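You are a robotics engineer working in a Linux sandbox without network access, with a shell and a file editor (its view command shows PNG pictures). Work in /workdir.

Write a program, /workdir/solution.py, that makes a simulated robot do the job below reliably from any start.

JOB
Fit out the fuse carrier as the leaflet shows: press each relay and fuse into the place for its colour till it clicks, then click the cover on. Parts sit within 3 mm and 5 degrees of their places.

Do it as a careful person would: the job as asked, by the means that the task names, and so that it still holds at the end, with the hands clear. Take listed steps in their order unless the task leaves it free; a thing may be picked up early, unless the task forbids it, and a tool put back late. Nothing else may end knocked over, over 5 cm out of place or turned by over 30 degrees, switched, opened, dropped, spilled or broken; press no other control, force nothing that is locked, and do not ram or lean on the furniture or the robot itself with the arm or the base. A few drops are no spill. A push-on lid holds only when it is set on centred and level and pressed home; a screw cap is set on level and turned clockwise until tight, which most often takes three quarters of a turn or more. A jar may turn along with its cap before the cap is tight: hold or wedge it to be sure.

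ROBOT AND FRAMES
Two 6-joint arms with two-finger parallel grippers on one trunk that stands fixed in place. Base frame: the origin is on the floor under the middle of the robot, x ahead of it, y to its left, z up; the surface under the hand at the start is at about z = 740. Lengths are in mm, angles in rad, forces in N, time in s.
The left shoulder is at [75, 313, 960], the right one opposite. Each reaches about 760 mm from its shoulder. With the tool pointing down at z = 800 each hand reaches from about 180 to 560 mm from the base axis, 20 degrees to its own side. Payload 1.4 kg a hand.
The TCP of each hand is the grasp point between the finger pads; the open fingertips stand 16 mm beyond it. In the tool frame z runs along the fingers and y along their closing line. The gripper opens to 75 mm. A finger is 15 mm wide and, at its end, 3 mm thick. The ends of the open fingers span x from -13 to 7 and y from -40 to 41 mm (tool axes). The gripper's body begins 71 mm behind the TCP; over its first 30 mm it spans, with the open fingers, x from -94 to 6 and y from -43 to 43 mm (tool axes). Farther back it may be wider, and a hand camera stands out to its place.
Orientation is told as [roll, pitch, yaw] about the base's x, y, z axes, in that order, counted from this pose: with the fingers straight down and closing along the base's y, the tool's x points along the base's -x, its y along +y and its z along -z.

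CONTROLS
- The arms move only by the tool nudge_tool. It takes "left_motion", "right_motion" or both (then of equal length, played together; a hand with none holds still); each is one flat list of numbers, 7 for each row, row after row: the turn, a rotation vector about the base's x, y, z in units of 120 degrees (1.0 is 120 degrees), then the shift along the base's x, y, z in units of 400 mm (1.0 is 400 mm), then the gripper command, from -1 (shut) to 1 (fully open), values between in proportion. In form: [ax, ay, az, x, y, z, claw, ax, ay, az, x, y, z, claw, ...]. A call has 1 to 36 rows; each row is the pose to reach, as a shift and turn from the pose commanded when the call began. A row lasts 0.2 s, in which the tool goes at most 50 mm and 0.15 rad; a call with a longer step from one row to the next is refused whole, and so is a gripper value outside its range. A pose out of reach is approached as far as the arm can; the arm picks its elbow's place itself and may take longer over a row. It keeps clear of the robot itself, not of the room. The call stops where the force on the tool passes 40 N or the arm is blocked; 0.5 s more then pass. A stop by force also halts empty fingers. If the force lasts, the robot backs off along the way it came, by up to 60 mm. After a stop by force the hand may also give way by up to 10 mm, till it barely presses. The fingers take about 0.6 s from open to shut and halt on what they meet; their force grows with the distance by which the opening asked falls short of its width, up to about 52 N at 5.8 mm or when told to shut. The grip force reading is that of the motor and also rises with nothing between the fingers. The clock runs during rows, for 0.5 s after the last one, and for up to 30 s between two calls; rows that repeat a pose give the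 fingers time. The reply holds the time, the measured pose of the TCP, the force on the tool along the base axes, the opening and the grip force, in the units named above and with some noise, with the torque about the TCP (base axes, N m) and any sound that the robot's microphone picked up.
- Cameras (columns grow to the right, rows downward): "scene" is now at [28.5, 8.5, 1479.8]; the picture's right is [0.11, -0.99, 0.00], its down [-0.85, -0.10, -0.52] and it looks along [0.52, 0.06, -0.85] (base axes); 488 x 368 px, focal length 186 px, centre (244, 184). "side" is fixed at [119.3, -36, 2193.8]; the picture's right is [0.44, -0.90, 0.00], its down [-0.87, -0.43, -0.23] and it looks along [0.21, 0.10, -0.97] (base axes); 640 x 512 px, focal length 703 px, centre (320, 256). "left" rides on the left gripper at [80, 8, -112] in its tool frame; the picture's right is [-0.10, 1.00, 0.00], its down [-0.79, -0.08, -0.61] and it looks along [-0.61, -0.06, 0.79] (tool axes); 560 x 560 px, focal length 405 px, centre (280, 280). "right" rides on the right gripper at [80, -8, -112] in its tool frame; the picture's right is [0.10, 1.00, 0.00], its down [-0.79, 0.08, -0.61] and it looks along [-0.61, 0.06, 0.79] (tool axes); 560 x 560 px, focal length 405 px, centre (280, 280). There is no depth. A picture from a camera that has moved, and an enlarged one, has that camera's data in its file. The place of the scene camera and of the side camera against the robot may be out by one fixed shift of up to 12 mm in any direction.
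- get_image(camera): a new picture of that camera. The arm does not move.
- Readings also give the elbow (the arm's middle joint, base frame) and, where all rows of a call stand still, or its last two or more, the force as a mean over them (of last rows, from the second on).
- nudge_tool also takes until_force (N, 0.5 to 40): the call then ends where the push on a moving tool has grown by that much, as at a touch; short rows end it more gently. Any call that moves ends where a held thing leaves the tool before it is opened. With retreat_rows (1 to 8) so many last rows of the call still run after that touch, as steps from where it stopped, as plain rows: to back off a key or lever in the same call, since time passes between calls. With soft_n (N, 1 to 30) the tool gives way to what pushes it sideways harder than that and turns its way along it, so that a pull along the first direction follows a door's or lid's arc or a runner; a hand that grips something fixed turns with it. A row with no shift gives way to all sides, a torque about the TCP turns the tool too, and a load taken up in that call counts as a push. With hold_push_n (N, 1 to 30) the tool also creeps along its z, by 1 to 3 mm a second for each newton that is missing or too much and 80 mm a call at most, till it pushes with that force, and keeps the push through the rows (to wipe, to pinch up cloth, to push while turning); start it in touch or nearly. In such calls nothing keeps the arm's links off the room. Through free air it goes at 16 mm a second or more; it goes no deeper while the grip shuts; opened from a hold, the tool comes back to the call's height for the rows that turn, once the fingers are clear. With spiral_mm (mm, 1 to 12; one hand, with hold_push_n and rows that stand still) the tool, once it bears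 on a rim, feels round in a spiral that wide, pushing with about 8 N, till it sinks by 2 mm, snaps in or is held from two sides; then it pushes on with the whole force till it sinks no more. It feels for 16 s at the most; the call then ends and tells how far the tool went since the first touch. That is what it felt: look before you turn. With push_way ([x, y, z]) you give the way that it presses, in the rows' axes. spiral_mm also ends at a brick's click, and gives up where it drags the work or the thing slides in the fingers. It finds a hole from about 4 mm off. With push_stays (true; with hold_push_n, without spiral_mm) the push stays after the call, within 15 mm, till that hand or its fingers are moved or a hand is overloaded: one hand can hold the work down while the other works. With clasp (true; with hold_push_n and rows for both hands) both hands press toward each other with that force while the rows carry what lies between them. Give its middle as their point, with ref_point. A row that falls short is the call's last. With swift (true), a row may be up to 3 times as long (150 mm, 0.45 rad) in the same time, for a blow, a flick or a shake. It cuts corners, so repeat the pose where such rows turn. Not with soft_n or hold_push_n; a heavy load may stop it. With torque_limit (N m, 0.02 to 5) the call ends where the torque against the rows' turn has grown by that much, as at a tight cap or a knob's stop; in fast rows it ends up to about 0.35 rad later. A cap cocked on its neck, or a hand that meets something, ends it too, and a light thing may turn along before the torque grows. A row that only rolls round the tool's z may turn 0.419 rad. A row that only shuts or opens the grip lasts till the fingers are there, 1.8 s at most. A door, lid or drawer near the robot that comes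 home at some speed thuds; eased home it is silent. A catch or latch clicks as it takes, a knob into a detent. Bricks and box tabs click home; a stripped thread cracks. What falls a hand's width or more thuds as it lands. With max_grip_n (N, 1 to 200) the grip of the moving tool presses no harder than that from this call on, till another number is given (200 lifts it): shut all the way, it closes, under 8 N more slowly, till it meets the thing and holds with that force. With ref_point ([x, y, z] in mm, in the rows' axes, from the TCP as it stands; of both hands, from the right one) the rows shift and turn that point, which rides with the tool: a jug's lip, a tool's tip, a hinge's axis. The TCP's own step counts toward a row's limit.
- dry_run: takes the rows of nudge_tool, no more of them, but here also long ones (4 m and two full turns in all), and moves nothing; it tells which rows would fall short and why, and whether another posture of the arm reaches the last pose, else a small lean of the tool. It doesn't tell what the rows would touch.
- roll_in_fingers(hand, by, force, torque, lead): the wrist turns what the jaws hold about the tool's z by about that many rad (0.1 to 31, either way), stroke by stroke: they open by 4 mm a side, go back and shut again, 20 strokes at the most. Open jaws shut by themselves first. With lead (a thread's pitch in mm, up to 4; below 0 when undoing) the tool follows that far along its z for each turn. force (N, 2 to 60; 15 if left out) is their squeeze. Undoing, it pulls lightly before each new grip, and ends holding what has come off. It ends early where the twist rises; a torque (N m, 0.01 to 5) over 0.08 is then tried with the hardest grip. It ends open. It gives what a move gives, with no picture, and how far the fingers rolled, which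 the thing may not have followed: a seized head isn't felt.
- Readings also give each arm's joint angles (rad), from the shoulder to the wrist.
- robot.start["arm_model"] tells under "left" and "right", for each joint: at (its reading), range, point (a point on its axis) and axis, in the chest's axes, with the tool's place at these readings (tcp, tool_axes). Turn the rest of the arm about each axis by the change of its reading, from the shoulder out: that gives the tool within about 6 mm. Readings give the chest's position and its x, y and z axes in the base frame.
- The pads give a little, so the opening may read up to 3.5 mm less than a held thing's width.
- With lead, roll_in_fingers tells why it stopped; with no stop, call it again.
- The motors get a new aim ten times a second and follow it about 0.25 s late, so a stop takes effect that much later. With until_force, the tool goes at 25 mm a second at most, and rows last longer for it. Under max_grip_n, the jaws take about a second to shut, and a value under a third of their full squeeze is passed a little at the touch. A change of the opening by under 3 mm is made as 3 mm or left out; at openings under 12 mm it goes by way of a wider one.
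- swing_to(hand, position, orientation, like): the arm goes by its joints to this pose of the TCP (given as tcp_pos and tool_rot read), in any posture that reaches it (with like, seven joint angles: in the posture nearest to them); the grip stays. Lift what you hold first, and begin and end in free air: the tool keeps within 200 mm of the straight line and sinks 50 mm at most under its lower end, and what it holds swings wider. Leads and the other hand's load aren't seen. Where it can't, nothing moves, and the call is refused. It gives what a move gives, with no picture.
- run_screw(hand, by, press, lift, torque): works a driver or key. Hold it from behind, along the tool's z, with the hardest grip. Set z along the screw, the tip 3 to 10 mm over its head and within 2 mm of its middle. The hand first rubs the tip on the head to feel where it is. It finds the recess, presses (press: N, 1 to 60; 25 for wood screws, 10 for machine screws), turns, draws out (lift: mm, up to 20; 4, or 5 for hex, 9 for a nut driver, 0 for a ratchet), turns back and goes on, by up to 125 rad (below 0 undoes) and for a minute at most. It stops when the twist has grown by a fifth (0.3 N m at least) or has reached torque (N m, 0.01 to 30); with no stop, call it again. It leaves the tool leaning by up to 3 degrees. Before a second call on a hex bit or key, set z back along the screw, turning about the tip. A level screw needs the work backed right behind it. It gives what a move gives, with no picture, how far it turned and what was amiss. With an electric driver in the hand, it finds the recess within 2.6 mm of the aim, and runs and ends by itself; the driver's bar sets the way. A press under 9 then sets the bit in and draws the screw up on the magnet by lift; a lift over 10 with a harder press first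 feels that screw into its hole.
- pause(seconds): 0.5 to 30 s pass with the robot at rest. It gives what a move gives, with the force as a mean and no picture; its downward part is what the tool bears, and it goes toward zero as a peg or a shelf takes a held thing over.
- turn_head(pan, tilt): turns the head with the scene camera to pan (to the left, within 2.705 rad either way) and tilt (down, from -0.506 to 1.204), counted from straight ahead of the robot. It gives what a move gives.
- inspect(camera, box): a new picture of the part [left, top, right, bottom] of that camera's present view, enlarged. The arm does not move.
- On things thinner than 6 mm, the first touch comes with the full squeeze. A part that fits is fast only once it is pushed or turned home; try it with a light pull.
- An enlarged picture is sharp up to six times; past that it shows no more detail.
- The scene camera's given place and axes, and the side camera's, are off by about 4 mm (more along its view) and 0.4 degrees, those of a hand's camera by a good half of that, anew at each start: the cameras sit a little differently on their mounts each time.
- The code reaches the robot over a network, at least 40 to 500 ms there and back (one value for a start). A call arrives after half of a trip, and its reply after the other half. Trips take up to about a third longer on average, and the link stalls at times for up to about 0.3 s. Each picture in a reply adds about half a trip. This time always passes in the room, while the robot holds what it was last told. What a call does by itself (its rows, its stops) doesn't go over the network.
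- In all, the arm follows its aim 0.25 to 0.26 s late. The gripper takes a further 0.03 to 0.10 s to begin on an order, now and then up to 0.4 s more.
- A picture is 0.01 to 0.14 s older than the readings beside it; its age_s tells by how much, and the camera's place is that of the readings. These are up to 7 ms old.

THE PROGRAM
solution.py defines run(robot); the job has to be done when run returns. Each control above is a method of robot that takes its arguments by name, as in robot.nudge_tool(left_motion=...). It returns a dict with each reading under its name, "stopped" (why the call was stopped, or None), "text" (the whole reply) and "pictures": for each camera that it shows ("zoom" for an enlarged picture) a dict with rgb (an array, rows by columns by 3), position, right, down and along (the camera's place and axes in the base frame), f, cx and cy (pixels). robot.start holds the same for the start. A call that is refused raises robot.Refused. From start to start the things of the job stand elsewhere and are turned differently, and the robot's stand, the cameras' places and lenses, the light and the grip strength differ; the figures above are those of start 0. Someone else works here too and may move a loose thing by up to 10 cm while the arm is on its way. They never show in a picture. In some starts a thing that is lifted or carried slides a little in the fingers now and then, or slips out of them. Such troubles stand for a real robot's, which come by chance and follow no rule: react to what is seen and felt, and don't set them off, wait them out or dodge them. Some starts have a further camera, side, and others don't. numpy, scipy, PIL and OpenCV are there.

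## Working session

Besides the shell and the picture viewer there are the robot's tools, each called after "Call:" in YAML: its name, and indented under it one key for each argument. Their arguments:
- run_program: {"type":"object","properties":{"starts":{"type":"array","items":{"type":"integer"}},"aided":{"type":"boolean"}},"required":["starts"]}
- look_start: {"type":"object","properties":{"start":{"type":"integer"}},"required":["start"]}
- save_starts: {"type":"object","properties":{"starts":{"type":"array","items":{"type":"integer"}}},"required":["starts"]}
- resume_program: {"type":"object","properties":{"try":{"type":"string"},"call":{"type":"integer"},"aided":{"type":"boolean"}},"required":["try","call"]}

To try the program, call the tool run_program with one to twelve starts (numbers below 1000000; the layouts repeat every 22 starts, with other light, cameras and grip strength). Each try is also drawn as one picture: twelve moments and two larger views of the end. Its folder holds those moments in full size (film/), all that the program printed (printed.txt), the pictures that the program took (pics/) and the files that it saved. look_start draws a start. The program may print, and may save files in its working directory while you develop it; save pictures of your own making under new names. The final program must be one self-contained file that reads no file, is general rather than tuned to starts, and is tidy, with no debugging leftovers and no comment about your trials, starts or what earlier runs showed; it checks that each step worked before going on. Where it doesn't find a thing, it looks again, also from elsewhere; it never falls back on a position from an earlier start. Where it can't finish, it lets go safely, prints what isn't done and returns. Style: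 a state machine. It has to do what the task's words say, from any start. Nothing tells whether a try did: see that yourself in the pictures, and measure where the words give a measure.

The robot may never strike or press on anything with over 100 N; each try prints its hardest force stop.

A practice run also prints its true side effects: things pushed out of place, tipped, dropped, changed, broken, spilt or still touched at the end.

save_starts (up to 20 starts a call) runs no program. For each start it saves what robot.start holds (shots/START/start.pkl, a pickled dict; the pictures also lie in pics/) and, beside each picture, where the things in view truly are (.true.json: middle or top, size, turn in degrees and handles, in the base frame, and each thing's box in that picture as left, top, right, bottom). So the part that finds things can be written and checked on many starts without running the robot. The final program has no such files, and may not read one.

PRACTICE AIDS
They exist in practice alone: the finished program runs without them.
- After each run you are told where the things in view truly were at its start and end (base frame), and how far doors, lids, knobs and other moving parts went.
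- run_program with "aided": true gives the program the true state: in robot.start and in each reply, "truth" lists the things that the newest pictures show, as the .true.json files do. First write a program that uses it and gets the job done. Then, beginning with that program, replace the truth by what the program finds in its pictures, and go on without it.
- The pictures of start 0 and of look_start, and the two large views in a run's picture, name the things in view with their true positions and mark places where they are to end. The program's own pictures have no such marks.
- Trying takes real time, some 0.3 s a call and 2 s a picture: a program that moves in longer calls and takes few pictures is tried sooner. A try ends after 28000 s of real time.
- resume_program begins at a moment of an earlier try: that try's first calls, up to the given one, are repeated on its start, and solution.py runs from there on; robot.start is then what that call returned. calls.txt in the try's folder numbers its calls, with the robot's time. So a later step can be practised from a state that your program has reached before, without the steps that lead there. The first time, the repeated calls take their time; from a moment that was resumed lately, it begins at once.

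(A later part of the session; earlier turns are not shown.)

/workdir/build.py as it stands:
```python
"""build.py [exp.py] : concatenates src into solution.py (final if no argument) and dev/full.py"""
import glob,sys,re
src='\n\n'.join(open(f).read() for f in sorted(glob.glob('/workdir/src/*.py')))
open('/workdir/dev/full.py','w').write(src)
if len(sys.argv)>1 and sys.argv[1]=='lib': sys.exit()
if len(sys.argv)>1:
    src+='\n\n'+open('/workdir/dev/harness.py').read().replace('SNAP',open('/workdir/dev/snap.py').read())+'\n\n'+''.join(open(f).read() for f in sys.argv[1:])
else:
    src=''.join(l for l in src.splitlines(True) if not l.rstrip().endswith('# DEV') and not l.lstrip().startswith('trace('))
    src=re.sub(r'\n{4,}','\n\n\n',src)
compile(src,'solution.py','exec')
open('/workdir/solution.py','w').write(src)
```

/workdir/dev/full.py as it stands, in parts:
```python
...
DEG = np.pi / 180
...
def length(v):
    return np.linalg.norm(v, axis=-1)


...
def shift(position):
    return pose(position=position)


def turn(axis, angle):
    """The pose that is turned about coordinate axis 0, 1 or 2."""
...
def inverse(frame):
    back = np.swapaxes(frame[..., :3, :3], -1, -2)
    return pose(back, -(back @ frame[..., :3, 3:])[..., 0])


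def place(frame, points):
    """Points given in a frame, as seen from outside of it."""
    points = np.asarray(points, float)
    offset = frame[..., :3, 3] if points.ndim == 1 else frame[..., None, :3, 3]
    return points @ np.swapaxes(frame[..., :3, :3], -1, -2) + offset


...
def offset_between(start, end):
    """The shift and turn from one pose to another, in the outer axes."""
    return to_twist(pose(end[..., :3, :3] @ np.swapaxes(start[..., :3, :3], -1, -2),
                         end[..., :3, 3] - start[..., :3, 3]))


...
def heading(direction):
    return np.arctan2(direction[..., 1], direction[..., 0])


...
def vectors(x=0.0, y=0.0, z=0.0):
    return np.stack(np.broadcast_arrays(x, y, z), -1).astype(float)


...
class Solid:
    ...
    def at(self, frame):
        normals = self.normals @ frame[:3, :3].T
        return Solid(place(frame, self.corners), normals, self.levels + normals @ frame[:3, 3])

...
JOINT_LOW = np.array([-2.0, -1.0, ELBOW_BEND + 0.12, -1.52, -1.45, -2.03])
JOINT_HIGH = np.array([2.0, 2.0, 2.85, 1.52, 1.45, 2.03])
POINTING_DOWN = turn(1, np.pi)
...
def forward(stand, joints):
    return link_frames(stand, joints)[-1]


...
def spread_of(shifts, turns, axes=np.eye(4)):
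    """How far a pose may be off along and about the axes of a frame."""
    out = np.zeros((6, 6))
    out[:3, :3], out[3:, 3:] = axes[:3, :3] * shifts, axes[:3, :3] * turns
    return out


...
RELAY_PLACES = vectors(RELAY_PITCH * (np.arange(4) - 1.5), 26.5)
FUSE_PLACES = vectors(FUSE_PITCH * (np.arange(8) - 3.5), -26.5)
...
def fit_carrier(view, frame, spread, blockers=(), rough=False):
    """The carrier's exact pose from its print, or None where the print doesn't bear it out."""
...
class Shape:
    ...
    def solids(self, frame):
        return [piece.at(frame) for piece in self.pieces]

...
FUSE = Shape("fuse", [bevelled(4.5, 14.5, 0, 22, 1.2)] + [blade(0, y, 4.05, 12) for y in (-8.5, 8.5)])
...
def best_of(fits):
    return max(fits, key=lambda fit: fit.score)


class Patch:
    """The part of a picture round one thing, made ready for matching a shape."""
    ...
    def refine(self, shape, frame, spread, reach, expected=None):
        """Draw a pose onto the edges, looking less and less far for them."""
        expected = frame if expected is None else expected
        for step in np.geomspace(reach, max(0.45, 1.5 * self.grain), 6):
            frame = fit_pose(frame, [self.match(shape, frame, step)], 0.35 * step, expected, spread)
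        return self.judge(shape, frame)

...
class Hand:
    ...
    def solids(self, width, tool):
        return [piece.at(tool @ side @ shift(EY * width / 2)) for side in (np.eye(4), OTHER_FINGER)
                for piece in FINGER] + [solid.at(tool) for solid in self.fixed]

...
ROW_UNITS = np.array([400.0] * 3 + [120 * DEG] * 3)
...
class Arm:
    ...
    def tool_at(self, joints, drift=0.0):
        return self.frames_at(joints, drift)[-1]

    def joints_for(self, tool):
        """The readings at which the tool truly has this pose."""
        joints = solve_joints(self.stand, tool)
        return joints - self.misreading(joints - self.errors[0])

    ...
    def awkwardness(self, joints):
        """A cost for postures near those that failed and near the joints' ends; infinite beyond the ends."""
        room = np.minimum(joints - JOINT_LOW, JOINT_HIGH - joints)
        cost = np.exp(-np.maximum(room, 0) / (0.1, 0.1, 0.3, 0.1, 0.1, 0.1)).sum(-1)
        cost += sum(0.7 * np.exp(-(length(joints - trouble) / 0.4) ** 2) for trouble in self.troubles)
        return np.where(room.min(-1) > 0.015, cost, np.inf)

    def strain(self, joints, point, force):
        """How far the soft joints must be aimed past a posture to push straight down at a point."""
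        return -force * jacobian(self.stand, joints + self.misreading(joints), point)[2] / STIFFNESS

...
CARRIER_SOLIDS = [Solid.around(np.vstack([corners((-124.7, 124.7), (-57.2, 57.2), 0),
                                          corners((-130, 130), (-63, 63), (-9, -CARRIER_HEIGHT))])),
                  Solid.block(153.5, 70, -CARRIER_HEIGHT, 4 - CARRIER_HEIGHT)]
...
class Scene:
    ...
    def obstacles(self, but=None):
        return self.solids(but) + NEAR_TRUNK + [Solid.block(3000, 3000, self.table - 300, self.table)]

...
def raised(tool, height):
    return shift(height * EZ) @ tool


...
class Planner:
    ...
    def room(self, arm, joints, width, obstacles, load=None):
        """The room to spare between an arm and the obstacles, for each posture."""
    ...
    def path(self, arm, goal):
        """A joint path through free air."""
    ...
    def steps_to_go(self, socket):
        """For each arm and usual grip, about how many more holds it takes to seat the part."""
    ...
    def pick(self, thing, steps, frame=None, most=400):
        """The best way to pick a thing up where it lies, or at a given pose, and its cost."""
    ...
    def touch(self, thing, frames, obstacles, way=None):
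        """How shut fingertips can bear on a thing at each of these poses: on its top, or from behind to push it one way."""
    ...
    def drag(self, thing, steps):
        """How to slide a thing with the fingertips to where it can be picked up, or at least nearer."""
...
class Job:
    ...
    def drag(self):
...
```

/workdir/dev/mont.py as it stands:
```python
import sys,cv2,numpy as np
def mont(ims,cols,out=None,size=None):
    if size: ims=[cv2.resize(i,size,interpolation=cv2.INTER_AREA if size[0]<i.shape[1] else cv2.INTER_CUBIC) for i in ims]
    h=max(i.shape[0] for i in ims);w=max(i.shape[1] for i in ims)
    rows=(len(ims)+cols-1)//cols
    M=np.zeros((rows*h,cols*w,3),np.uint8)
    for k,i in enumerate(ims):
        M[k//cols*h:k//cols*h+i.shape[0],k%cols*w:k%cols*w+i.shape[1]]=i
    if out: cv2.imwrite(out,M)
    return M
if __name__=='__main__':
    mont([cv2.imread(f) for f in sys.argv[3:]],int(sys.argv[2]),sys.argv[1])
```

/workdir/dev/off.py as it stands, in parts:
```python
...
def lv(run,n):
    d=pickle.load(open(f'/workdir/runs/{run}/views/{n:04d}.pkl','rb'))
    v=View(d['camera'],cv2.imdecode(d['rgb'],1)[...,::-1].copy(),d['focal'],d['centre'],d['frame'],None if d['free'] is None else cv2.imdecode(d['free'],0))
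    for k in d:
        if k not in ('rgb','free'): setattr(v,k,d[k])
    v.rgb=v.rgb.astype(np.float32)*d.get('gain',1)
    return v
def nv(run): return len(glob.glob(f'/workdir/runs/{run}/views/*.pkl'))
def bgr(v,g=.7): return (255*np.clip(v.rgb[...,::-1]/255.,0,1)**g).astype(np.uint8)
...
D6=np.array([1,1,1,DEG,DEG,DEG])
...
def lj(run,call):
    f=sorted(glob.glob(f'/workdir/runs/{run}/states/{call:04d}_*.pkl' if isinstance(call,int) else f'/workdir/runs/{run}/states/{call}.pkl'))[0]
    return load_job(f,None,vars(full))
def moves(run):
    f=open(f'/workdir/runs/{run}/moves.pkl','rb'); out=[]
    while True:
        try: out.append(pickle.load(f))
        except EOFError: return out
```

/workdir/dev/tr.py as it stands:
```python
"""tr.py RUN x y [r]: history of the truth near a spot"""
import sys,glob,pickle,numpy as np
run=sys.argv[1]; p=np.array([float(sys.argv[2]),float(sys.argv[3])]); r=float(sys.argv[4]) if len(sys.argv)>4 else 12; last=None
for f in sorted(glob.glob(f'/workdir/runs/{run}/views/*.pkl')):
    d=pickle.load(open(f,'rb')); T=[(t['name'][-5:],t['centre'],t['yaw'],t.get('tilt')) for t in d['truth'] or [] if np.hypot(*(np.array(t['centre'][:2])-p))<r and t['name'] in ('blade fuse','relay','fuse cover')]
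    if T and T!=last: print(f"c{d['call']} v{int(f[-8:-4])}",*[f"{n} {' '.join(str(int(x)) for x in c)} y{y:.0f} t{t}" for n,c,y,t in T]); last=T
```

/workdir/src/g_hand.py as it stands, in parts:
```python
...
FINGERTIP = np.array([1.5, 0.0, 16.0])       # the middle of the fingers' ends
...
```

```bash
cd /workdir && python build.py lib && cat > dev/u1.py <<'E'
from off import *
for run,st,a,b in (('025_start9','0962_SET_IN',961,979),('025_start10','0903_PUT_DOWN',902,906),('025_start10','0917_SET_IN',916,926),('025_start5','1016_SET_IN',1015,1050)):
    job=lj(run,st); arm=job.holder
    print(run)
    for m in moves(run):
        if a<=m['call']<=b and m['arm']==arm.name and m['goal'] is not None:
            q=m['q1']; com=place(arm.tool_at(q)@arm.hold,np.array([0,0,32.]))
            s=arm.strain(q,com,1.0); r=q-m['goal']
            z=(inverse(job.scene.carrier)@arm.tool_at(q)@arm.hold)[2,3]
            print(m['call'],f'{z:.0f}',r*1000,s*1000,f'{(r@s)/(s@s):.2f}',(arm.tool_at(q)-arm.tool_at(m['goal']))[:3,3])
E
cd dev && python u1.py
```

```text
025_start9
961 -16 [ 2.1  11.29 15.32 10.6   1.46  0.02] [0.02 6.78 4.01 7.24 0.87 0.07] 1.88 [ -7.52   2.77 -12.  ]
963 38 [ 1.52 12.71  4.08  5.37 -2.36 -1.39] [ 0.06  5.99  3.62  3.85 -3.64 -0.12] 1.56 [-2.99 -1.11 -7.63]
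964 8 [ 0.3  18.   -9.17 16.4  -2.74 -1.21] [ 0.06  5.99  3.57  3.77 -3.64 -0.14] 1.93 [-2.57 -1.64 -6.8 ]
968 3 [ 1.45 12.74 -0.42  6.14 -3.46 -0.07] [ 0.06  6.    3.58  3.98 -3.69 -0.1 ] 1.43 [-2.48 -1.05 -6.41]
969 3 [ 0.65 10.27  4.5  -0.86 -0.33 -2.23] [ 0.06  6.01  3.59  4.11 -3.74 -0.08] 0.95 [-1.99 -0.74 -6.23]
970 9 [  1.84   7.41 -10.82  26.05  -2.1   -1.59] [ 0.06  6.    3.58  3.86 -3.72 -0.12] 1.47 [-3.68 -1.13 -1.62]
971 -3 [0.85 0.55 1.25 4.79 0.01 1.17] [ 0.06  6.02  3.6   4.28 -3.75 -0.05] 0.35 [-1.67 -0.28 -0.84]
972 6 [ 0.54 16.34  3.14 12.48 -3.35 -0.69] [ 0.06  5.96  3.54  3.62 -3.71 -0.17] 2.22 [-4.77 -2.64 -9.39]
976 3 [ 1.86  9.5   7.12  4.53 -4.1  -1.29] [ 0.06  5.99  3.57  3.89 -3.69 -0.11] 1.49 [-3.78 -1.58 -6.97]
977 3 [ 1.12 10.07  5.35  4.81 -2.25 -1.56] [ 0.06  5.99  3.57  3.91 -3.72 -0.11] 1.37 [-3.38 -1.47 -6.68]
978 7 [ 1.18  3.63  6.56 12.18 -3.31 -0.7 ] [ 0.06  5.99  3.57  3.85 -3.7  -0.12] 1.35 [-4.6  -2.15 -4.28]
979 -7 [ 1.8  10.04 -0.44  2.89 -3.45  0.72] [ 0.06  6.03  3.57  4.1  -3.7  -0.07] 1.05 [-1.74 -0.47 -4.98]
025_start10
902 -28 [ 0.72 19.61 12.12 25.21 -3.05  0.5 ] [ 0.06  8.31  5.21 17.34 -3.7  -0.14] 1.64 [ -9.33   1.13 -22.14]
904 -15 [ -4.44  13.65  -2.63   5.41 -19.97  -8.69] [  0.07   4.89   2.62  -0.82 -13.52  -0.1 ] 1.52 [ 1.33 -4.24 -7.18]
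905 -36 [  1.54   7.56   3.2   -2.71 -20.29   5.04] [  0.07   4.89   2.53  -0.7  -13.52  -0.12] 1.50 [-0.83 -2.73 -6.11]
906 -40 [-1.46 -6.57 -2.45  9.1  -0.88  1.86] [  0.07   4.92   2.52  -0.49 -13.82  -0.05] -0.14 [ 0.52 -0.47  3.02]
025_start10
916 -11 [ 2.68  8.48  5.85  8.07  1.73 -0.59] [-0.04  4.54  2.87  0.45 -4.83 -0.12] 0.96 [-2.24  4.82 -4.43]
918 40 [ 5.48  9.9  -0.92 16.85  7.19 -1.95] [-0.04  6.76  4.04  7.14 -2.   -0.09] 1.45 [-2.16  5.83 -6.13]
919 12 [ 2.69 -2.42 11.66 10.15  4.64  2.04] [-0.04  6.75  4.05  7.3  -1.97 -0.07] 0.80 [-3.55  4.47 -3.12]
923 3 [ 4.51 12.28 -3.85  8.85  1.95  1.32] [-0.04  6.82  4.06  7.35 -1.92 -0.05] 1.07 [-0.93  3.78 -6.03]
924 2 [  2.22   1.54  20.98 -13.36   3.27  -0.12] [-0.04  6.82  4.08  7.57 -1.93 -0.03] -0.09 [-1.43  2.78 -6.6 ]
925 3 [ 2.93  6.66 12.65  2.46  2.13 -2.65] [-0.04  6.81  4.04  7.24 -1.91 -0.05] 0.93 [-3.15  3.79 -7.85]
926 -4 [ 0.05 -1.35  7.5  -1.02  1.   -2.15] [-0.04  6.83  4.08  7.68 -1.87 -0.  ] 0.09 [-1.33  0.81 -1.6 ]
025_start5
1015 -16 [ -3.95  20.94  -4.01   7.8    6.28 -13.64] [ 0.03  6.32  3.72  5.2  -0.04 -0.02] 1.95 [-3.54 -1.1  -9.83]
1017 38 [ -3.11   5.81  21.03 -16.09   4.28 -17.89] [0.03 6.03 3.69 4.4  1.64 0.05] 0.66 [-1.36 -2.63 -8.37]
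1018 7 [ -4.09   3.67  24.41 -14.6    4.02 -19.98] [0.03 6.   3.62 4.32 1.66 0.06] 0.75 [-2.67 -4.16 -8.29]
1022 2 [-10.1    7.75  12.84 -14.52   8.32 -10.76] [ 0.03  6.08  3.66  4.63  1.51 -0.01] 0.53 [ 0.89 -4.31 -6.96]
1023 3 [ -5.43   5.47  14.47  -9.08   5.72 -17.41] [0.03 6.06 3.64 4.48 1.59 0.04] 0.74 [-1.38 -3.7  -6.54]
1024 4 [ -7.61   2.41  21.31  -7.24   6.78 -19.96] [0.03 6.04 3.62 4.31 1.58 0.06] 0.99 [-2.66 -5.69 -7.15]
1025 -2 [ -5.33  -4.89   6.04  -4.51  12.96 -20.48] [ 0.03  6.09  3.67  4.85  1.46 -0.04] -0.13 [ 0.06 -1.44  0.63]
1026 -2 [ -5.45  -9.21   5.34  -1.82  10.72 -17.51] [ 0.03  6.1   3.68  4.92  1.48 -0.04] -0.38 [ 0.35 -1.64  2.85]
1027 -2 [ -6.85  -5.78   1.05  -0.02  11.1  -16.71] [ 0.03  6.1   3.68  4.9   1.47 -0.04] -0.19 [ 1.05 -1.94  2.34]
1028 8 [ -6.36   6.32  14.12  -5.21   8.31 -15.36] [0.03 6.05 3.64 4.37 1.53 0.04] 1.11 [-2.04 -4.07 -7.08]
1032 4 [ -6.81   0.45  15.79 -13.36   4.34 -17.7 ] [0.03 6.08 3.67 4.68 1.55 0.01] 0.06 [ 0.09 -3.9  -4.28]
1033 3 [ -6.55  -0.42  21.3   -6.1    3.67 -16.55] [0.03 6.03 3.63 4.36 1.57 0.05] 0.74 [-2.67 -5.52 -5.77]
1034 2 [ -8.42   5.28  21.63 -10.24   6.37 -18.73] [0.03 6.06 3.62 4.3  1.53 0.05] 1.06 [-2.14 -5.9  -8.5 ]
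1035 -2 [-10.51  -6.63   7.44  -8.81  12.53 -24.39] [ 0.03  6.11  3.69  4.95  1.43 -0.05] -0.49 [ 2.09 -3.54  1.3 ]
1036 8 [ -8.68   4.5   16.37  -7.89   6.29 -19.82] [0.03 6.05 3.64 4.4  1.53 0.04] 0.85 [-1.15 -5.48 -6.7 ]
1040 2 [ -6.62   5.23  12.76 -13.31   4.82 -19.44] [0.03 6.1  3.66 4.63 1.54 0.01] 0.32 [ 0.3  -3.66 -5.73]
1041 3 [ -6.91   2.88  13.87  -8.45   5.04 -18.86] [0.03 6.08 3.65 4.53 1.53 0.02] 0.51 [-0.68 -4.36 -5.14]
1042 3 [ -9.04   0.65  22.81  -9.27   7.46 -21.29] [0.03 6.07 3.63 4.36 1.51 0.04] 0.79 [-2.13 -6.16 -6.65]
1043 -2 [ -9.89  -5.66   2.97   1.6   12.96 -27.31] [ 0.03  6.11  3.67  4.75  1.43 -0.02] 0.04 [ 0.82 -4.    1.64]
1044 6 [ -7.68   8.26  14.44  -4.39  10.51 -20.91] [0.03 6.06 3.63 4.26 1.44 0.04] 1.40 [-2.32 -4.84 -8.18]
1048 1 [ -9.58   8.59  12.06  -9.8    8.23 -18.48] [0.03 6.06 3.64 4.54 1.47 0.01] 0.87 [-0.12 -4.96 -7.34]
1049 1 [-10.04   5.46  16.02  -8.46   8.73 -18.39] [0.03 6.04 3.63 4.48 1.46 0.01] 0.91 [-1.01 -5.66 -7.04]
1050 6 [-10.91   1.22   8.18   1.54   8.21 -20.61] [0.03 6.06 3.65 4.52 1.48 0.01] 0.77 [-0.41 -6.01 -3.16]
```

```bash
cd /workdir/dev && cat > u2.py <<'E'
from off import *
import re
for run in ('025_start9','025_start10','025_start5'):
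    print(run)
    for l in open(f'/workdir/runs/{run}/log.txt'):
        if 'head sees cover' in l:
            n=int(l.split()[1][1:]); v=lv(run,n)
            T={t['name']:t for t in v.truth}
            cov=[t for k,t in T.items() if 'cover' in k][0]; car=[t for k,t in T.items() if 'carrier' in k][0]
            d=place(turn(2,-car['yaw']*DEG),np.array(cov['centre'])-car['centre'])
            print(l.split()[0],re.findall(r'\[.*?\]',l)[0][:16],re.findall(r'\[.*?\]',l)[1],'true',d,round(cov['yaw']-car['yaw'],1),cov.get('tilt'))
    print(car,cov)
E
python u2.py | cut -c1-250
```

```text
025_start9Traceback (most recent call last):
  File "/workdir/dev/u2.py", line 9, in <module>
    cov=[t for k,t in T.items() if 'cover' in k][0]; car=[t for k,t in T.items() if 'carrier' in k][0]
                                                         ~~~~~~~~~~~~~~~~~~~~~~~~~~~~~~~~~~~~~~~~~~^^^
IndexError: list index out of range
```

```bash
cd /workdir/dev && python - <<'E'
from off import *
v=lv('025_start9',233); print([(t['name']) for t in v.truth]); print([t for t in v.truth if 'cover' in t['name'] or 'box' in t['name']])
E
```

```text
['blade fuse', 'blade fuse', 'blade fuse', 'blade fuse', 'blade fuse', 'blade fuse', 'blade fuse', 'blade fuse', 'relay', 'relay', 'relay', 'relay', 'fuse cover', 'fuse rack', 'leaflet', 'relay rack']
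[{'name': 'fuse cover', 'centre': [498.0, -53.0, 822.0], 'size': [257.0, 123.0, 67.0], 'yaw': -96.0, 'tilt': 2, 'foot_top_z': [785.0, 859.0]}]
```

```bash
cd /workdir/dev && cat > u2.py <<'E'
from off import *
import re
for run in sys.argv[1:]:
    print(run)
    for l in open(f'/workdir/runs/{run}/log.txt'):
        if 'head sees cover' in l:
            n=int(l.split()[1][1:]); v=lv(run,n)
            cov=[t for t in v.truth if 'cover' in t['name']][0]
            R=np.array([t['centre'] for t in v.truth if t['name']=='relay']); F=np.array([t['centre'] for t in v.truth if t['name']=='blade fuse'])
            if len(R)<4 or len(F)<8: continue
            yaw=heading(R.mean(0)-F.mean(0))-heading(RELAY_PLACES.mean(0)-FUSE_PLACES.mean(0))
            P=np.vstack([RELAY_PLACES,FUSE_PLACES]); A=np.vstack([R,F])
            for _ in range(3):
                Q=place(turn(2,yaw),P-P.mean(0))[:,:2]; B=(A-A.mean(0))[:,:2]; B=B[cdist(Q,B).argmin(1)]
                yaw+=(Q[:,0]*B[:,1]-Q[:,1]*B[:,0]).sum()/(Q**2).sum()
            o=A.mean(0)-place(turn(2,yaw),P.mean(0)); o[2]=780
            d=place(turn(2,-yaw),np.array(cov['centre'])-o)-(0,0,33.4)
            print(l.split()[0],re.findall(r'\[.*?\]',l)[0][:16],re.findall(r'\[.*?\]',l)[1],'true',d,round((cov['yaw']-yaw/DEG+90)%180-90,1),cov.get('tilt'),round(yaw/DEG))
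E
python u2.py 025_start9 025_start10 025_start5| cut -c1-250
```

```text
025_start9
c967 [-0.81 0.87 0.06 [ 1.77 -4.39 8.47 -0.02 -0.02 -0. ] true [ 1.01 -2.69  8.6 ] 0.2 2 -96
c975 [-0.83 0.2 0.07  [ 3.4 -6.7 5.17 -0.03 -0.02 -0. ] true [ 3.21 -4.46  5.6 ] 0.2 2 -96
025_start10
c922 [-2.27 0.41 0.09 [-6.11 -6.8 11.56 -0.02 -0.02 -3.14] true [-5.58 -5.81 11.6 ] 0.5 2 -92
025_start5
c1021 [-2.86 -0.4 0.03 [ 4.44 -6.6 6.34 0.02 -0.02 -3.14] true [ 3.51 -6.57  7.6 ] 0.7 1 -97
c1031 [-3.02 0.31 0. - [ 6.86 -1.5 8.42 0.02 -0.02 -3.14] true [ 6.78 -0.15  8.6 ] 0.7 1 -97
c1039 [-2.05 0.09 0.04 [ 6.93 -1.06 8.65 0.02 -0.02 -3.13] true [6.66 0.85 8.6 ] 0.7 1 -97
c1047 [-1.15 0.31 -0.  [ 5.84 -1.51 7.12 0.02 -0.03 -3.13] true [5.67 0.73 6.6 ] 0.7 1 -97
c1055 [-2.57 0.18 0.03 [ 6.65 -1.87 4.76 0.02 -0.02 -3.13] true [ 6.9  -1.14  6.6 ] 0.7 1 -97
c1063 [-1.47 0.61 0.04 [ 5.01 -1.31 7.8 0.03 -0.02 -3.12] true [4.68 0.61 7.6 ] 1.7 0 -97
c1074 [-1.11 0.76 -0.  [ 5.39 -2.54 9.01 0.02 -0.02 -3.12] true [ 4.79 -0.38  8.6 ] 1.7 0 -97
c1082 [-1.87 -0.12 0.  [ 5.48 0.15 4.76 0.02 -0.02 -3.12] true [5.67 0.73 6.6 ] 1.7 0 -97
c1090 [-1.87 0.26 0.04 [ 8.19 -3.66 7.44 0.02 -0.02 -3.14] true [ 8.01 -2.02  7.6 ] 0.7 0 -97
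c1098 [-0.85 0.42 -0.  [ 6.07 -4.63 9.08 0.02 -0.02 -3.13] true [ 5.9  -1.26  6.6 ] 1.7 0 -97
c1106 [-1.53 0.53 0.06 [ 5.34 -1.64 3.97 0.03 -0.03 -3.12] true [4.68 0.61 3.6 ] 1.7 1 -97
c1114 [-3.2 0.23 0.04  [ 6.06 -0.41 4.32 0.03 -0.02 -3.12] true [5.67 0.73 5.6 ] 1.7 1 -97
c1125 [-2.13 0.28 0.04 [ 7.5 -3.17 7.59 -0.02 0.02 3.14] true [ 7.01 -2.13  8.6 ] 0.7 0 -97
c1133 [-1.18 0.72 0.05 [ 4.85 -1.64 6.38 0.03 -0.03 -3.12] true [4.68 0.61 6.6 ] 1.7 0 -97
c1141 [-0.76 -0.19 0.0 [ 7.43 -5.35 8.06 0.02 -0.02 -3.14] true [ 7.13 -3.13  6.6 ] 0.7 0 -97
c1149 [-2.65 0.34 0.05 [ 6.38 -1.79 4.49 0.03 -0.03 -3.13] true [ 5.79 -0.26  5.6 ] 1.7 1 -97
c1157 [-1.78 0.36 0.02 [ 6.94 -4.61 7.41 0.02 -0.03 -3.13] true [ 7.01 -2.13  6.6 ] 1.7 0 -97
c1165 [ 0.21 -0.39 -0. [ 7.22 -4.12 7.93 0.02 -0.02 -3.14] true [ 6.9  -1.14  5.6 ] 0.7 1 -97
c1192 [-1.02 -0.78 -0. [ 1.62 -2.67 10.8 0.01 0.01 -3.1 ] true [2.7  0.46 8.6 ] 0.6 4 -97
c1201 [-2.07 0.77 0.01 [ 2.17 0.98 1.63 -0. 0.01 3.14] true [1.47 2.33 5.6 ] -0.4 5 -97
c1209 [-1.77 1.55 0.01 [ 2.41 -2.14 6.66 -0.01 0.02 3.13] true [ 2.81 -0.54  9.6 ] 0.6 4 -97
c1220 [-0.7 -0.56 0. 0 [-0.11 1.37 -5.88 -0.01 -0.03 3.14] true [ 0.13  5.19 -4.4 ] 1.6 4 -97
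```

```bash
cd /workdir && dev/lg 025_start6 551 702 | grep -v -E "TEXT|STATE" | cut -c1-150; cd dev; python tr.py 025_start6 700 80 70 | head -30
```

```text
c551 v130 710s   reach left yellow [715.75 83.77 744.28] 0.00 [-106.33]
c553 v131 714s   seen 0.73 0.93 1.00 [-0.24 4.08 0.7 0.89 -0.21 -0.52] 0.52
c554 v131 715s   settle [-0.51 -0.83 0.78]
c571 v133 725s gone fuse yellow [673.21 116.72 744.28] 0.01 0.01 1.00
c571 v133 731s   reach left yellow [715.52 80.46 744.28] 0.00 [-112.55]
c573 v134 736s   seen 0.73 0.92 1.00 [-0.04 3.9 0.46 0.7 0.03 -0.34] 0.31
c574 v134 737s   settle [-0.5 -1.5 0.28]
c575 v134 738s   settle [ 0.45 -1.73 1.63]
c576 v134 738s   settle [ 0.45 -1. 0.59]
c593 v136 748s gone fuse yellow [673.84 113.35 744.28] 0.02 0.01 1.00
c593 v136 756s   reach left yellow [715.2 79.92 744.28] 0.00 [-114.12]
c595 v137 761s   seen 0.74 0.93 1.00 [ 0.67 1.5 0.2 0.15 0.18 -1.16] 0.10
c596 v137 762s   settle [-0.13 -0.6 0.4 ]
c613 v139 773s gone fuse yellow [672.96 112.73 744.28] 0.02 0.01 1.00
c613 v139 785s   reach left yellow [715.63 78.68 744.28] 0.00 [-122.47]
c615 v140 793s   seen 0.82 0.87 1.00 [ 1.74 4.91 0.56 0.1 -0.35 1.86] 0.51
c616 v140 795s   settle [0.85 0.16 0.99]
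c633 v142 806s gone fuse yellow [704.42 126.59 744.28] 0.26 0.05 1.00
c633 v142 811s   reach left yellow [710.94 105.31 744.28] 0.00 [-118.]
c635 v143 817s   seen 0.80 0.87 1.00 [ 0.72 4.13 0.58 0.08 -0.4 0.59] 0.53
c636 v143 818s   settle [0.78 0.62 0.32]
c653 v145 842s   reach left yellow [674.45 138.76 744.28] 0.00 [-134.]
c655 v146 850s   seen 0.73 0.93 0.26 [ 0.07 -4.7 -0.26 0.37 -0.31 -0.76] -0.11
c656 v146 852s   settle [0.33 2.18 0.3 ]
c657 v146 852s   settle [1.3 2.23 1.94]
c658 v146 853s   settle [1.99 0.1 2.08]
c659 v146 853s   settle [ 0.57 0.15 -0.91]
c676 v148 865s gone fuse yellow [711.15 274.72 744.28] 0.03 0.01 1.00
c676 v148 865s gone fuse yellow [664.59 128.82 754.98] 0.02 0.01 1.00
c676 v148 870s   reach left yellow [676.82 216.53 744.28] 35.00 [-135.]
c678 v149 874s   seen 0.80 0.83 0.82 [ 0.09 2.73 0.25 -0.06 -0.34 0.94] 0.20
c679 v149 875s   settle [2.62 1.49 2.9 ]
c680 v149 875s   settle [2.62 1.39 2.03]
c681 v149 876s   settle [ 0.3 1.41 -1.76]
c682 v149 877s   settle [-0.64 1.32 -0.66]
c685 v149 880s   at grasp [ 8.16 -0.63 8.43 -0.7 -1.98 -0.05] [3.3 1.6 2.4]
c686 v149 881s SETBACK the fingers are 0 mm apart, so they don't hold the part
c702 v151 895s   reach right red [490.88 58.66 744.28] 41.00 [112.5]
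c9 v1  fuse 721 88 744 y82 t90
c559 v132  fuse 720 84 744 y89 t90
c581 v135  fuse 719 84 744 y91 t90
c601 v138  fuse 719 82 744 y94 t90
c621 v141  fuse 715 109 744 y95 t90
c641 v144  fuse 678 135 744 y96 t90
```

```bash
cd /workdir/dev && cat > u3.py <<'E'
from off import *
import os
for run in sorted(sum([glob.glob(f'/workdir/runs/{p}*') for p in sys.argv[1:]],[])):
    run=os.path.basename(run)
    V={}
    for f in sorted(glob.glob(f'/workdir/runs/{run}/states/*_DRAG.pkl')):
        name=os.path.basename(f)[:-4]; c=int(name[:4]); job=lj(run,name); r=job.reach; th=job.thing
        tool=job.seen@r.grip; move=(r.frame-th.frame)[:3,3]
        n=[int(l.split()[1][1:]) for l in open(f'/workdir/runs/{run}/log.txt') if l.startswith(f'c{c} ')][-1]
        a=[np.array(t['centre']) for t in lv(run,n).truth]; A=min(a,key=lambda p:length(p-th.middle))
        before=np.array([t['centre'] for k in range(max(n-3,1),n+1) for t in lv(run,k).truth]); after=np.array([t['centre'] for t in lv(run,n+2).truth if t['name'] in('relay','blade fuse','fuse cover')])
        before=before[length(before-A)>0.1]
        B=min([p for p in after if length(before-p).min()>1.5] or [A],key=lambda p:length(p-A))
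        print(run[4:],c,th.shape.name,A,'force',r.force,'lean %.0f'%(np.arccos(-tool[2,2])/DEG),'x.z %.2f y.z %.2f'%(tool[2,0],tool[2,1]),'plan',move[:2].round(),'got',(B-A))
E
python u3.py 025
```

```text
start5 189 relay [ 618. -121.  752.] force 3.0 lean 28 x.z -0.19 y.z -0.43 plan [-14. -50.] got [-14. -39.   0.]
start5 340 fuse [638. -63. 744.] force 3.0 lean 36 x.z -0.42 y.z -0.41 plan [-26. -45.] got [-24. -31.   0.]
start5 635 fuse [507. 133. 744.] force 3.0 lean 16 x.z -0.27 y.z -0.00 plan [-32. -11.] got [-19.  -4.   0.]
start5 659 fuse [488. 129. 744.] force 3.0 lean 4 x.z -0.08 y.z 0.00 plan [-137.   38.] got [-83.  22.   0.]
start5 912 fuse [588. -31. 744.] force 3.0 lean 24 x.z -0.38 y.z -0.15 plan [ 25. -86.] got [ 23. -73.   0.]
start5 935 fuse [ 611. -104.  744.] force 3.0 lean 24 x.z -0.15 y.z -0.38 plan [  0. -52.] got [  1. -41.   0.]
start6 553 fuse [721.  88. 744.] force 3.0 lean 48 x.z -0.68 y.z 0.29 plan [-37.  32.] got [-1. -4.  0.]
start6 573 fuse [720.  84. 744.] force 3.0 lean 48 x.z -0.68 y.z 0.29 plan [-37.  33.] got [-1.  0.  0.]
start6 595 fuse [719.  84. 744.] force 3.0 lean 48 x.z -0.69 y.z 0.28 plan [-38.  35.] got [ 0. -2.  0.]
start6 615 fuse [719.  82. 744.] force 0.0 lean 52 x.z -0.56 y.z 0.55 plan [-14.  45.] got [-4. 27.  0.]
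start6 635 fuse [715. 109. 744.] force 3.0 lean 44 x.z -0.50 y.z 0.49 plan [-38.  33.] got [-37.  26.   0.]
start6 655 fuse [678. 135. 744.] force 0.0 lean 44 x.z -0.70 y.z 0.01 plan [ 36. 142.] got [ 0. 85.  0.]
start6 1007 fuse [ 654. -158.  744.] force 3.0 lean 32 x.z -0.21 y.z 0.49 plan [  1. -91.] got [  0. -76.   0.]
start6 1027 fuse [ 654. -234.  744.] force 3.0 lean 23 x.z -0.20 y.z 0.35 plan [-122.  -68.] got [-112.  -60.    0.]
start6 1133 fuse [523. 107. 746.] force 3.0 lean 17 x.z -0.29 y.z -0.02 plan [-92.  -2.] got [-5.  0.  0.]
start6 1211 fuse [519. 109. 744.] force 3.0 lean 16 x.z -0.27 y.z -0.00 plan [-92.   1.] got [-76.   5.   0.]
start9 348 fuse [633. 272. 744.] force 3.0 lean 24 x.z -0.16 y.z 0.38 plan [-1. 46.] got [ 0. 35.  0.]
start9 613 fuse [652. 130. 744.] force 3.0 lean 28 x.z -0.19 y.z 0.43 plan [-51.  11.] got [-43.  10.   0.]
start9 637 fuse [609. 140. 744.] force 3.0 lean 28 x.z -0.19 y.z 0.43 plan [ 38. 140.] got [ 39. 122.   0.]
start9 856 fuse [644.   1. 744.] force 3.0 lean 41 x.z -0.47 y.z 0.45 plan [-1. 50.] got [-3. 38.  0.]
```

```bash
cd /workdir/dev && cat > u4.py <<'E'
from off import *
job=lj('025_start6','1352_APPROACH'); sc=job.scene; pl=job.planner; th=job.thing
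print(th.middle,sc.carrier[:3,3],[(t.shape.name,t.middle) for t in sc.things])
for fill in (12,4,0):
    for i,s in enumerate(sc.sockets): s.filled=i<fill and s.name!='F8'
    steps=pl.steps_to_go(job.socket); t=time.time()
    r=pl.drag(th,steps)
    print(fill,pl.pick(th,steps)[1],r and (r.arm.name,r.force,(r.frame-th.frame)[:3,3],(th.frame@r.grip)[2,:3]),time.time()-t)
    ob=sc.obstacles(th)
    for a in range(0,360,30):
        w=vectors(np.cos(a*DEG),np.sin(a*DEG)); fr=shift(np.outer(np.linspace(0,52,4),w))@th.frame
        r1,r2=pl.touch(th,fr,ob),pl.touch(th,fr,ob,w)
        if r1 or r2: print(' ',a,[r and (r.arm.name,(th.frame@r.grip)[2,:3]) for r in (r1,r2)])
v=lv('025_start6',nv('025_start6'))
cv2.imwrite('/workdir/v/m1.png',cv2.resize(bgr(v),None,fx=.6,fy=.6,interpolation=cv2.INTER_AREA))
E
python u4.py
```

```text
[703.43 -18.38 744.28] [551.97 -76.38 779.78] [('leaflet', array([851.18, -44.37, 869.94])), ('fuse rack', array([579.19, 193.03, 749.78])), ('relay rack', array([ 434.66, -358.7 ,  749.78])), ('cover', array([ 599.76, -480.39,  795.38])), ('fuse', array([703.43, -18.38, 744.28]))]
12 inf None 20.35902690887451
4 inf None 13.799902200698853
0 inf ('right', 0.0, array([  0., -52.,   0.]), array([-0.3 , -0.68, -0.67])) 9.049264430999756
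  90 [None, ('right', array([-0.3 , -0.68, -0.67]))]
  120 [None, ('right', array([-0.3 , -0.68, -0.67]))]
  270 [None, ('right', array([-0.3 , -0.68, -0.67]))]
```

View /workdir/v/m1.png

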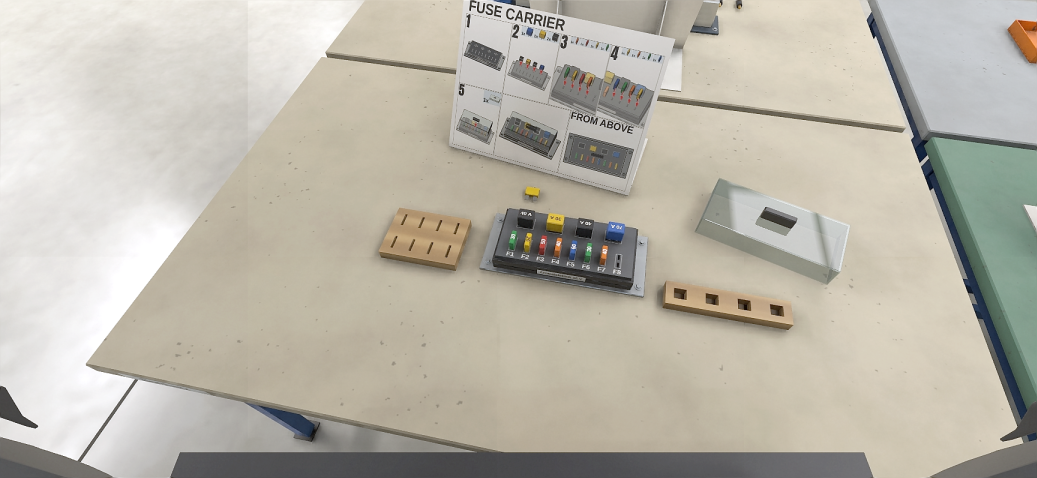

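```bash
cd /workdir/dev && cat ../src/g_hand.py && cat > u5.py <<'E'
from off import *
job=lj('025_start6','1352_APPROACH'); sc=job.scene; pl=job.planner; th=job.thing
rng=np.random.default_rng(0)
for fill in (12,0):
  for i,s in enumerate(sc.sockets): s.filled=i<fill and s.name!='F8'
  ob=sc.obstacles(th)
  for arm in job.rig.arms:
    for p in (th.middle+(0,0,4.5),th.middle+(0,22,0),th.middle+(0,-22,0),th.middle+(20,0,0)):
        yaw,lean,roll=rng.uniform((-.8,0,-2.1),(.8,1.3,2.1),(20000,3)).T
        T=turn(2,heading(p-arm.base)+yaw)@turn(1,-lean)@turn(2,roll)@POINTING_DOWN
        T=shift(p-place(T,FINGERTIP))@T; q=arm.joints_for(T); ok=np.flatnonzero(np.isfinite(arm.awkwardness(q)))[:700]
        if not len(ok): print(fill,arm.name,p,'none'); continue
        r=pl.room(arm,q[ok],0,ob[:-1]); k=ok[r.argmax()]
        print(fill,arm.name,p,len(ok),'room %.1f'%r.max(),np.array([yaw[k],lean[k],roll[k]])/DEG,q[k],(r>-2).sum())
E
python u5.py
```

```text
# ---------------------------------------------------------- the hand's bulk

FINGER_CORNER = np.array([7.0, 0.0, 14.2])   # the fingertip's corner on the camera's side
FINGERTIP = np.array([1.5, 0.0, 16.0])       # the middle of the fingers' ends
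TOWARD_FINGERTIPS = turn(1, -30 * DEG)       # axes whose z is the camera's line of sight to them


def slabs(*sections):
    """A body through rectangles across the tool, each given as z, x from, x to, y from, y to."""
    return Solid.around(np.vstack([corners((x0, x1), (y0, y1), z) for z, x0, x1, y0, y1 in sections]))


def skin(solid, spacing):
    """Points spread over a body's surface."""
    points = [solid.corners]
    for triangle in solid.corners[ConvexHull(solid.corners).simplices]:
        a, b = grid(*[np.linspace(0, 1, int(2 * cdist(triangle, triangle).max() / spacing) + 2)] * 2)
        points.append((np.column_stack([a, b, 1 - a - b]) @ triangle)[a + b < 1.001])
    points = np.vstack(points)
    kept = []
    while len(points):
        kept.append(points[0])
        points = points[length(points - points[0]) > spacing * (0.4 if len(kept) < len(solid.corners) else 0.8)]
    return np.array(kept)


FINGER = [slabs((16, -4, 7, 0, 3), (-4, -27, 7, 0, 7)),
          slabs((-4, -27, 7, 0, 7), (-55, -94, 7, 0, 23), (-71, -94, 7, 0, 25))]
PALM = [slabs((-64, -94, 6, -45, 45), (-102, -94, 6, -45, 45)),
        slabs((-102, -78, -10, -34, 34), (-195, -78, -10, -34, 34))]
LINKS = [Solid.block(42, 45, -45, UPPER_ARM + 42), Solid.around(corners((-90, 35), (-38, 38), (-35, FOREARM + 35))),
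         Solid.block(45, 36, -32, WRIST + 32)]
FINGER_SKIN = np.vstack([skin(FINGER[0], 6), skin(FINGER[1], 17)])
LINK_SKINS = [skin(link, 60) for link in LINKS[1:]]
OTHER_FINGER = np.diag([1.0, -1.0, 1.0, 1.0])


class Hand:
    """The gripper with its camera, in the tool frame."""

    def __init__(self, mount):
        camera = Solid.block(14, 14, -24, 4).at(mount)
        stick = Solid.around(np.vstack([CUBE * 5 + place(mount, -12 * EZ), CUBE * 5 + (-15, 0, -115)]))
        self.fixed = PALM + [camera, stick]
        self.fixed_skin = np.vstack([skin(solid, spacing) for solid, spacing in zip(self.fixed, (30, 40, 18, 20))])

    def solids(self, width, tool):
        return [piece.at(tool @ side @ shift(EY * width / 2)) for side in (np.eye(4), OTHER_FINGER)
                for piece in FINGER] + [solid.at(tool) for solid in self.fixed]

    def skin(self, width):
        finger = FINGER_SKIN + EY * width / 2
        return np.vstack([finger, finger * (1, -1, 1), self.fixed_skin])
12 left [703.43 -18.38 748.78] 700 room -3.2 [-27.89  71.49  24.55] [-0.31  1.64  0.44 -0.14 -0.62 -0.17] 0
12 left [703.43   3.62 744.28] 700 room 2.8 [-36.93  62.54 -23.45] [-0.31  1.55  0.48  0.14 -0.68  0.86] 12
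12 left [703.43 -40.38 744.28] 700 room -9.6 [-22.21  73.11  31.11] [-0.35  1.68  0.42 -0.22 -0.52 -0.34] 0
12 left [723.43 -18.38 744.28] 700 room -3.6 [-29.4   67.13 -36.97] [-0.36  1.61  0.47 -0.06 -0.57  0.94] 0
12 right [703.43 -18.38 748.78] 700 room 3.3 [29.87 52.77 24.67] [ 0.33  1.52  0.39  0.35  0.47 -0.79] 18
12 right [703.43   3.62 744.28] 700 room -1.4 [38.85 59.64 42.32] [ 0.33  1.51  0.55  0.16  0.67 -1.18] 2
12 right [703.43 -40.38 744.28] 700 room 5.1 [40.25 54.34 41.04] [ 0.28  1.44  0.61  0.28  0.64 -1.23] 20
12 right [723.43 -18.38 744.28] 700 room 5.7 [29.3  56.89 44.3 ] [ 0.33  1.5   0.54  0.15  0.49 -1.09] 18
0 left [703.43 -18.38 748.78] 700 room -2.5 [-28.04  68.97  15.77] [-0.32  1.62  0.43 -0.06 -0.6   0.01] 0
0 left [703.43   3.62 744.28] 700 room 4.2 [-38.75  72.06  -6.2 ] [-0.27  1.6   0.51 -0.12 -0.81  0.47] 15
0 left [703.43 -40.38 744.28] 700 room -8.6 [-20.39  70.    27.46] [-0.36  1.64  0.44 -0.15 -0.47 -0.27] 0
0 left [723.43 -18.38 744.28] 700 room -5.4 [-15.63  73.93  22.97] [-0.34  1.6   0.58 -0.35 -0.38 -0.26] 0
0 right [703.43 -18.38 748.78] 700 room 11.7 [30.38 48.68 54.32] [ 0.36  1.43  0.58  0.33  0.44 -1.33] 25
0 right [703.43   3.62 744.28] 700 room 2.9 [27.26 50.18 49.12] [ 0.39  1.53  0.4   0.36  0.4  -1.18] 2
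0 right [703.43 -40.38 744.28] 700 room 12.6 [33.39 47.69 43.47] [ 0.32  1.49  0.44  0.45  0.47 -1.2 ] 43
0 right [723.43 -18.38 744.28] 700 room 11.4 [38.56 70.22 19.96] [ 0.25  1.62  0.43 -0.05  0.77 -0.66] 30
```

```bash
cd /workdir/dev && cat t4.py; cat > u6.py <<'E'
from off import *
for run in ('025_start5','025_start10','025_start9'):
  job=lj(run,sorted(glob.glob(f'/workdir/runs/{run}/states/*'))[0].split('/')[-1][:-4])
  for arm in job.rig.arms:
    M=[m for m in moves(run) if m['arm']==arm.name]
    for dec in (2,3,4):
        acc=np.zeros(6); X=[];Y=[]
        for m in M:
            aim=np.clip(np.atleast_2d(m['aims'])[-1],JOINT_LOW - (0, 0, 0.08, 0.01, 0, 0.02), JOINT_HIGH + (0, 0, 0, 0.01, 0, 0.02))
            o=offset_between(forward(arm.drawn_stand,m['aim0']),forward(arm.drawn_stand,aim))/ROW_UNITS
            acc=acc+(o.round(dec)-o)*ROW_UNITS
            if m['stopped']: break
            if m['goal'] is not None and np.abs(m['q1']-m['q0']).max()>0.3:
                X.append(acc); Y.append(offset_between(forward(arm.drawn_stand,m['goal']),forward(arm.drawn_stand,m['q1'])))
        X,Y=np.array(X),np.array(Y)
        print(run,arm.name,dec,len(X),np.array([np.corrcoef(X[:,k],Y[:,k])[0,1] for k in range(6)]),(Y/D6)[-8:].mean(0))
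E
python u6.py
```

```text
from off import *
np.set_printoptions(precision=1)
for r in sys.argv[1:]:
    M=moves(r)
    for name,y in (('left',300),('right',-300)):
        S=shift((60,y,960)); rows=[]
        for m in M:
            if m['arm']!=name or m['goal'] is None or m['stopped']: continue
            A=np.vstack([m['aim0'],m['aims']]); way=np.zeros(6)
            for s in np.diff(A,axis=0): way=np.clip(way+s/.004,-1,1)
            if length(m['force'])>3 or abs(A[-1]-A[-2]).max()>.03: continue
            load=gravity_load(S,m['q1']); pred=A[-1]-(DROOP[0]+DROOP[1]*load+(FRICTION[0]+FRICTION[1]*abs(load))*way)
            rows.append(np.r_[m['call'],offset_between(forward(S,pred),forward(S,m['q1']))/D6])
        R=np.array(rows)
        print(r,name,*[f'{a}:{np.median(R[(R[:,0]>=a)&(R[:,0]<a+200),1:4],axis=0)}' for a in range(0,1500,200) if ((R[:,0]>=a)&(R[:,0]<a+200)).sum()>5])
025_start5 left 2 41 [ 0.12 -0.09 -0.18  0.07  0.08  0.05] [-0.23 -0.22 -0.49  0.11  0.02  0.02]
025_start5 left 3 41 [ 0.06  0.05  0.15  0.04 -0.09 -0.18] [-0.23 -0.22 -0.49  0.11  0.02  0.02]
025_start5 left 4 41 [-0.05 -0.25  0.07  0.3  -0.02 -0.27] [-0.23 -0.22 -0.49  0.11  0.02  0.02]
025_start5 right 2 87 [-0.28  0.12  0.15  0.12 -0.4  -0.09] [ 3.62 -3.04 -0.83 -0.02 -0.36  0.59]
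025_start5 right 3 87 [ 0.23  0.32 -0.12 -0.09  0.17  0.56] [ 3.62 -3.04 -0.83 -0.02 -0.36  0.59]
025_start5 right 4 87 [ 0.29  0.34  0.18  0.06 -0.04 -0.3 ] [ 3.62 -3.04 -0.83 -0.02 -0.36  0.59]
025_start10 left 2 70 [ 0.2   0.53  0.16  0.18  0.13 -0.38] [ 0.4   2.24 -0.24  0.38  0.37  0.31]
025_start10 left 3 70 [-0.34 -0.06 -0.07  0.31 -0.21  0.35] [ 0.4   2.24 -0.24  0.38  0.37  0.31]
025_start10 left 4 70 [ 0.2  -0.64  0.13  0.28 -0.22  0.2 ] [ 0.4   2.24 -0.24  0.38  0.37  0.31]
025_start10 right 2 21 [ 0.01 -0.25  0.02 -0.05  0.21  0.41] [ 0.16  0.06 -0.72 -0.11 -0.04  0.14]
025_start10 right 3 21 [-0.17  0.01 -0.04 -0.   -0.41  0.11] [ 0.16  0.06 -0.72 -0.11 -0.04  0.14]
025_start10 right 4 21 [-0.3  -0.21  0.3   0.03 -0.26  0.54] [ 0.16  0.06 -0.72 -0.11 -0.04  0.14]
025_start9 left 2 69 [ 0.2  -0.07  0.08  0.11 -0.03  0.36] [ 0.43  0.01  0.83 -0.01 -0.14 -0.1 ]
025_start9 left 3 69 [ 0.1   0.04 -0.05  0.    0.05 -0.03] [ 0.43  0.01  0.83 -0.01 -0.14 -0.1 ]
025_start9 left 4 69 [ 0.04 -0.03 -0.04 -0.1  -0.01  0.21] [ 0.43  0.01  0.83 -0.01 -0.14 -0.1 ]
025_start9 right 2 56 [ 0.   -0.31  0.2  -0.03  0.08  0.37] [-0.55  0.28 -1.57 -0.04  0.05  0.  ]
025_start9 right 3 56 [ 0.08 -0.18 -0.1  -0.02  0.05 -0.15] [-0.55  0.28 -1.57 -0.04  0.05  0.  ]
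025_start9 right 4 56 [-0.09  0.07 -0.02  0.01  0.1   0.17] [-0.55  0.28 -1.57 -0.04  0.05  0.  ]
```

```bash
cd /workdir/dev && cat > u7.py <<'E'
from off import *
np.set_printoptions(precision=1)
for run,c,n in (('025_start5','1006_APPROACH',232),('025_start9','0955_APPROACH',228),('025_start10','0893_APPROACH',199),('025_start6','1352_APPROACH',None)):
    job=lj(run,c); sc=job.scene; v=lv(run,n or nv(run)); 
    seated=[s.shape.body.at(sc.carrier@s.seat) for s in sc.sockets if s.filled]
    car=fit_carrier(v,sc.carrier,spread_of(4,0.01),seated); print(offset_between(sc.carrier,car)/D6)
    out=[];tr=[];sup=[];til=[]
    for s in sc.sockets:
        if not s.filled: continue
        seat=sc.carrier@s.seat
        p=Patch(v,place(seat,s.shape.middle),s.shape.radius+14,s.colour,sc.solids(s,opaque=True)[len(CARRIER_SOLIDS):],250)
        f=best_of(p.refine(s.shape,raised(seat,h),spread_of((0.05,0.05,3),0.03),2.0) for h in (0,3,6,9))
        o=offset_between(seat,f.frame); out.append(o[2]); sup.append(f.support); til.append(length(o[3:])/DEG)
        t=min(v.truth,key=lambda t:length(np.array(t['centre'])-seat[:3,3])); tr.append(t['centre'][2]-(785 if s.shape is FUSE else 789))
    print(run,np.array(out),np.array(tr),np.array(sup),np.array(til),sep='\n')
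E
python u7.py
```

```text
[ 0.6 -0.  -1.   0.   0.   0. ]
025_start5
[ 0.7  0.4  0.7  0.6  4.9  4.1  1.1  0.1  0.9  0.4 -0.1  0.6]
[0. 0. 0. 0. 2. 3. 0. 0. 0. 0. 0. 0.]
[0.7 0.7 0.7 0.7 0.7 0.7 0.6 0.6 0.6 0.6 0.6 0.6]
[1.9 0.9 1.6 1.9 1.2 1.1 1.6 0.7 0.8 0.6 0.6 1.1]
[ 0.2  0.  -0.5 -0.   0.2 -0. ]
025_start9
[ 0.2  0.2 -0.1 -0.   0.1  0.3  1.5  0.2  0.3  0.2  0.9  0.5]
[0. 0. 0. 0. 0. 0. 0. 0. 0. 0. 0. 0.]
[0.7 0.8 0.8 0.8 0.7 0.7 0.6 0.6 0.6 0.7 0.7 0.7]
[1.  0.8 0.2 0.6 0.5 0.4 0.9 0.3 1.1 1.1 0.9 0.7]
[ 0.4 -0.1 -0.7 -0.1 -0.  -0.1]
025_start10
[-0.1  0.6  0.6  0.6 -0.  -0.8  0.5  0.4  1.2  1.   0.1  0.9]
[0. 0. 0. 0. 0. 0. 0. 0. 0. 0. 0. 0.]
[0.7 0.8 0.7 0.8 0.7 0.7 0.7 0.7 0.6 0.6 0.6 0.6]
[1.  0.7 1.8 1.6 0.9 0.7 0.8 1.1 1.3 1.  0.9 1.5]
[ 0.4  0.  -0.4  0.   0.2  0. ]
025_start6
[0.7 0.9 0.6 2.5 0.1 0.5 0.5 0.4 0.4 0.2 0. ]
[0. 0. 0. 2. 0. 0. 0. 0. 0. 0. 0.]
[0.7 0.8 0.7 0.8 0.7 0.7 0.6 0.7 0.7 0.6 0.7]
[1.5 1.1 1.2 1.4 0.4 0.4 1.2 1.  1.5 1.2 0.7]
```

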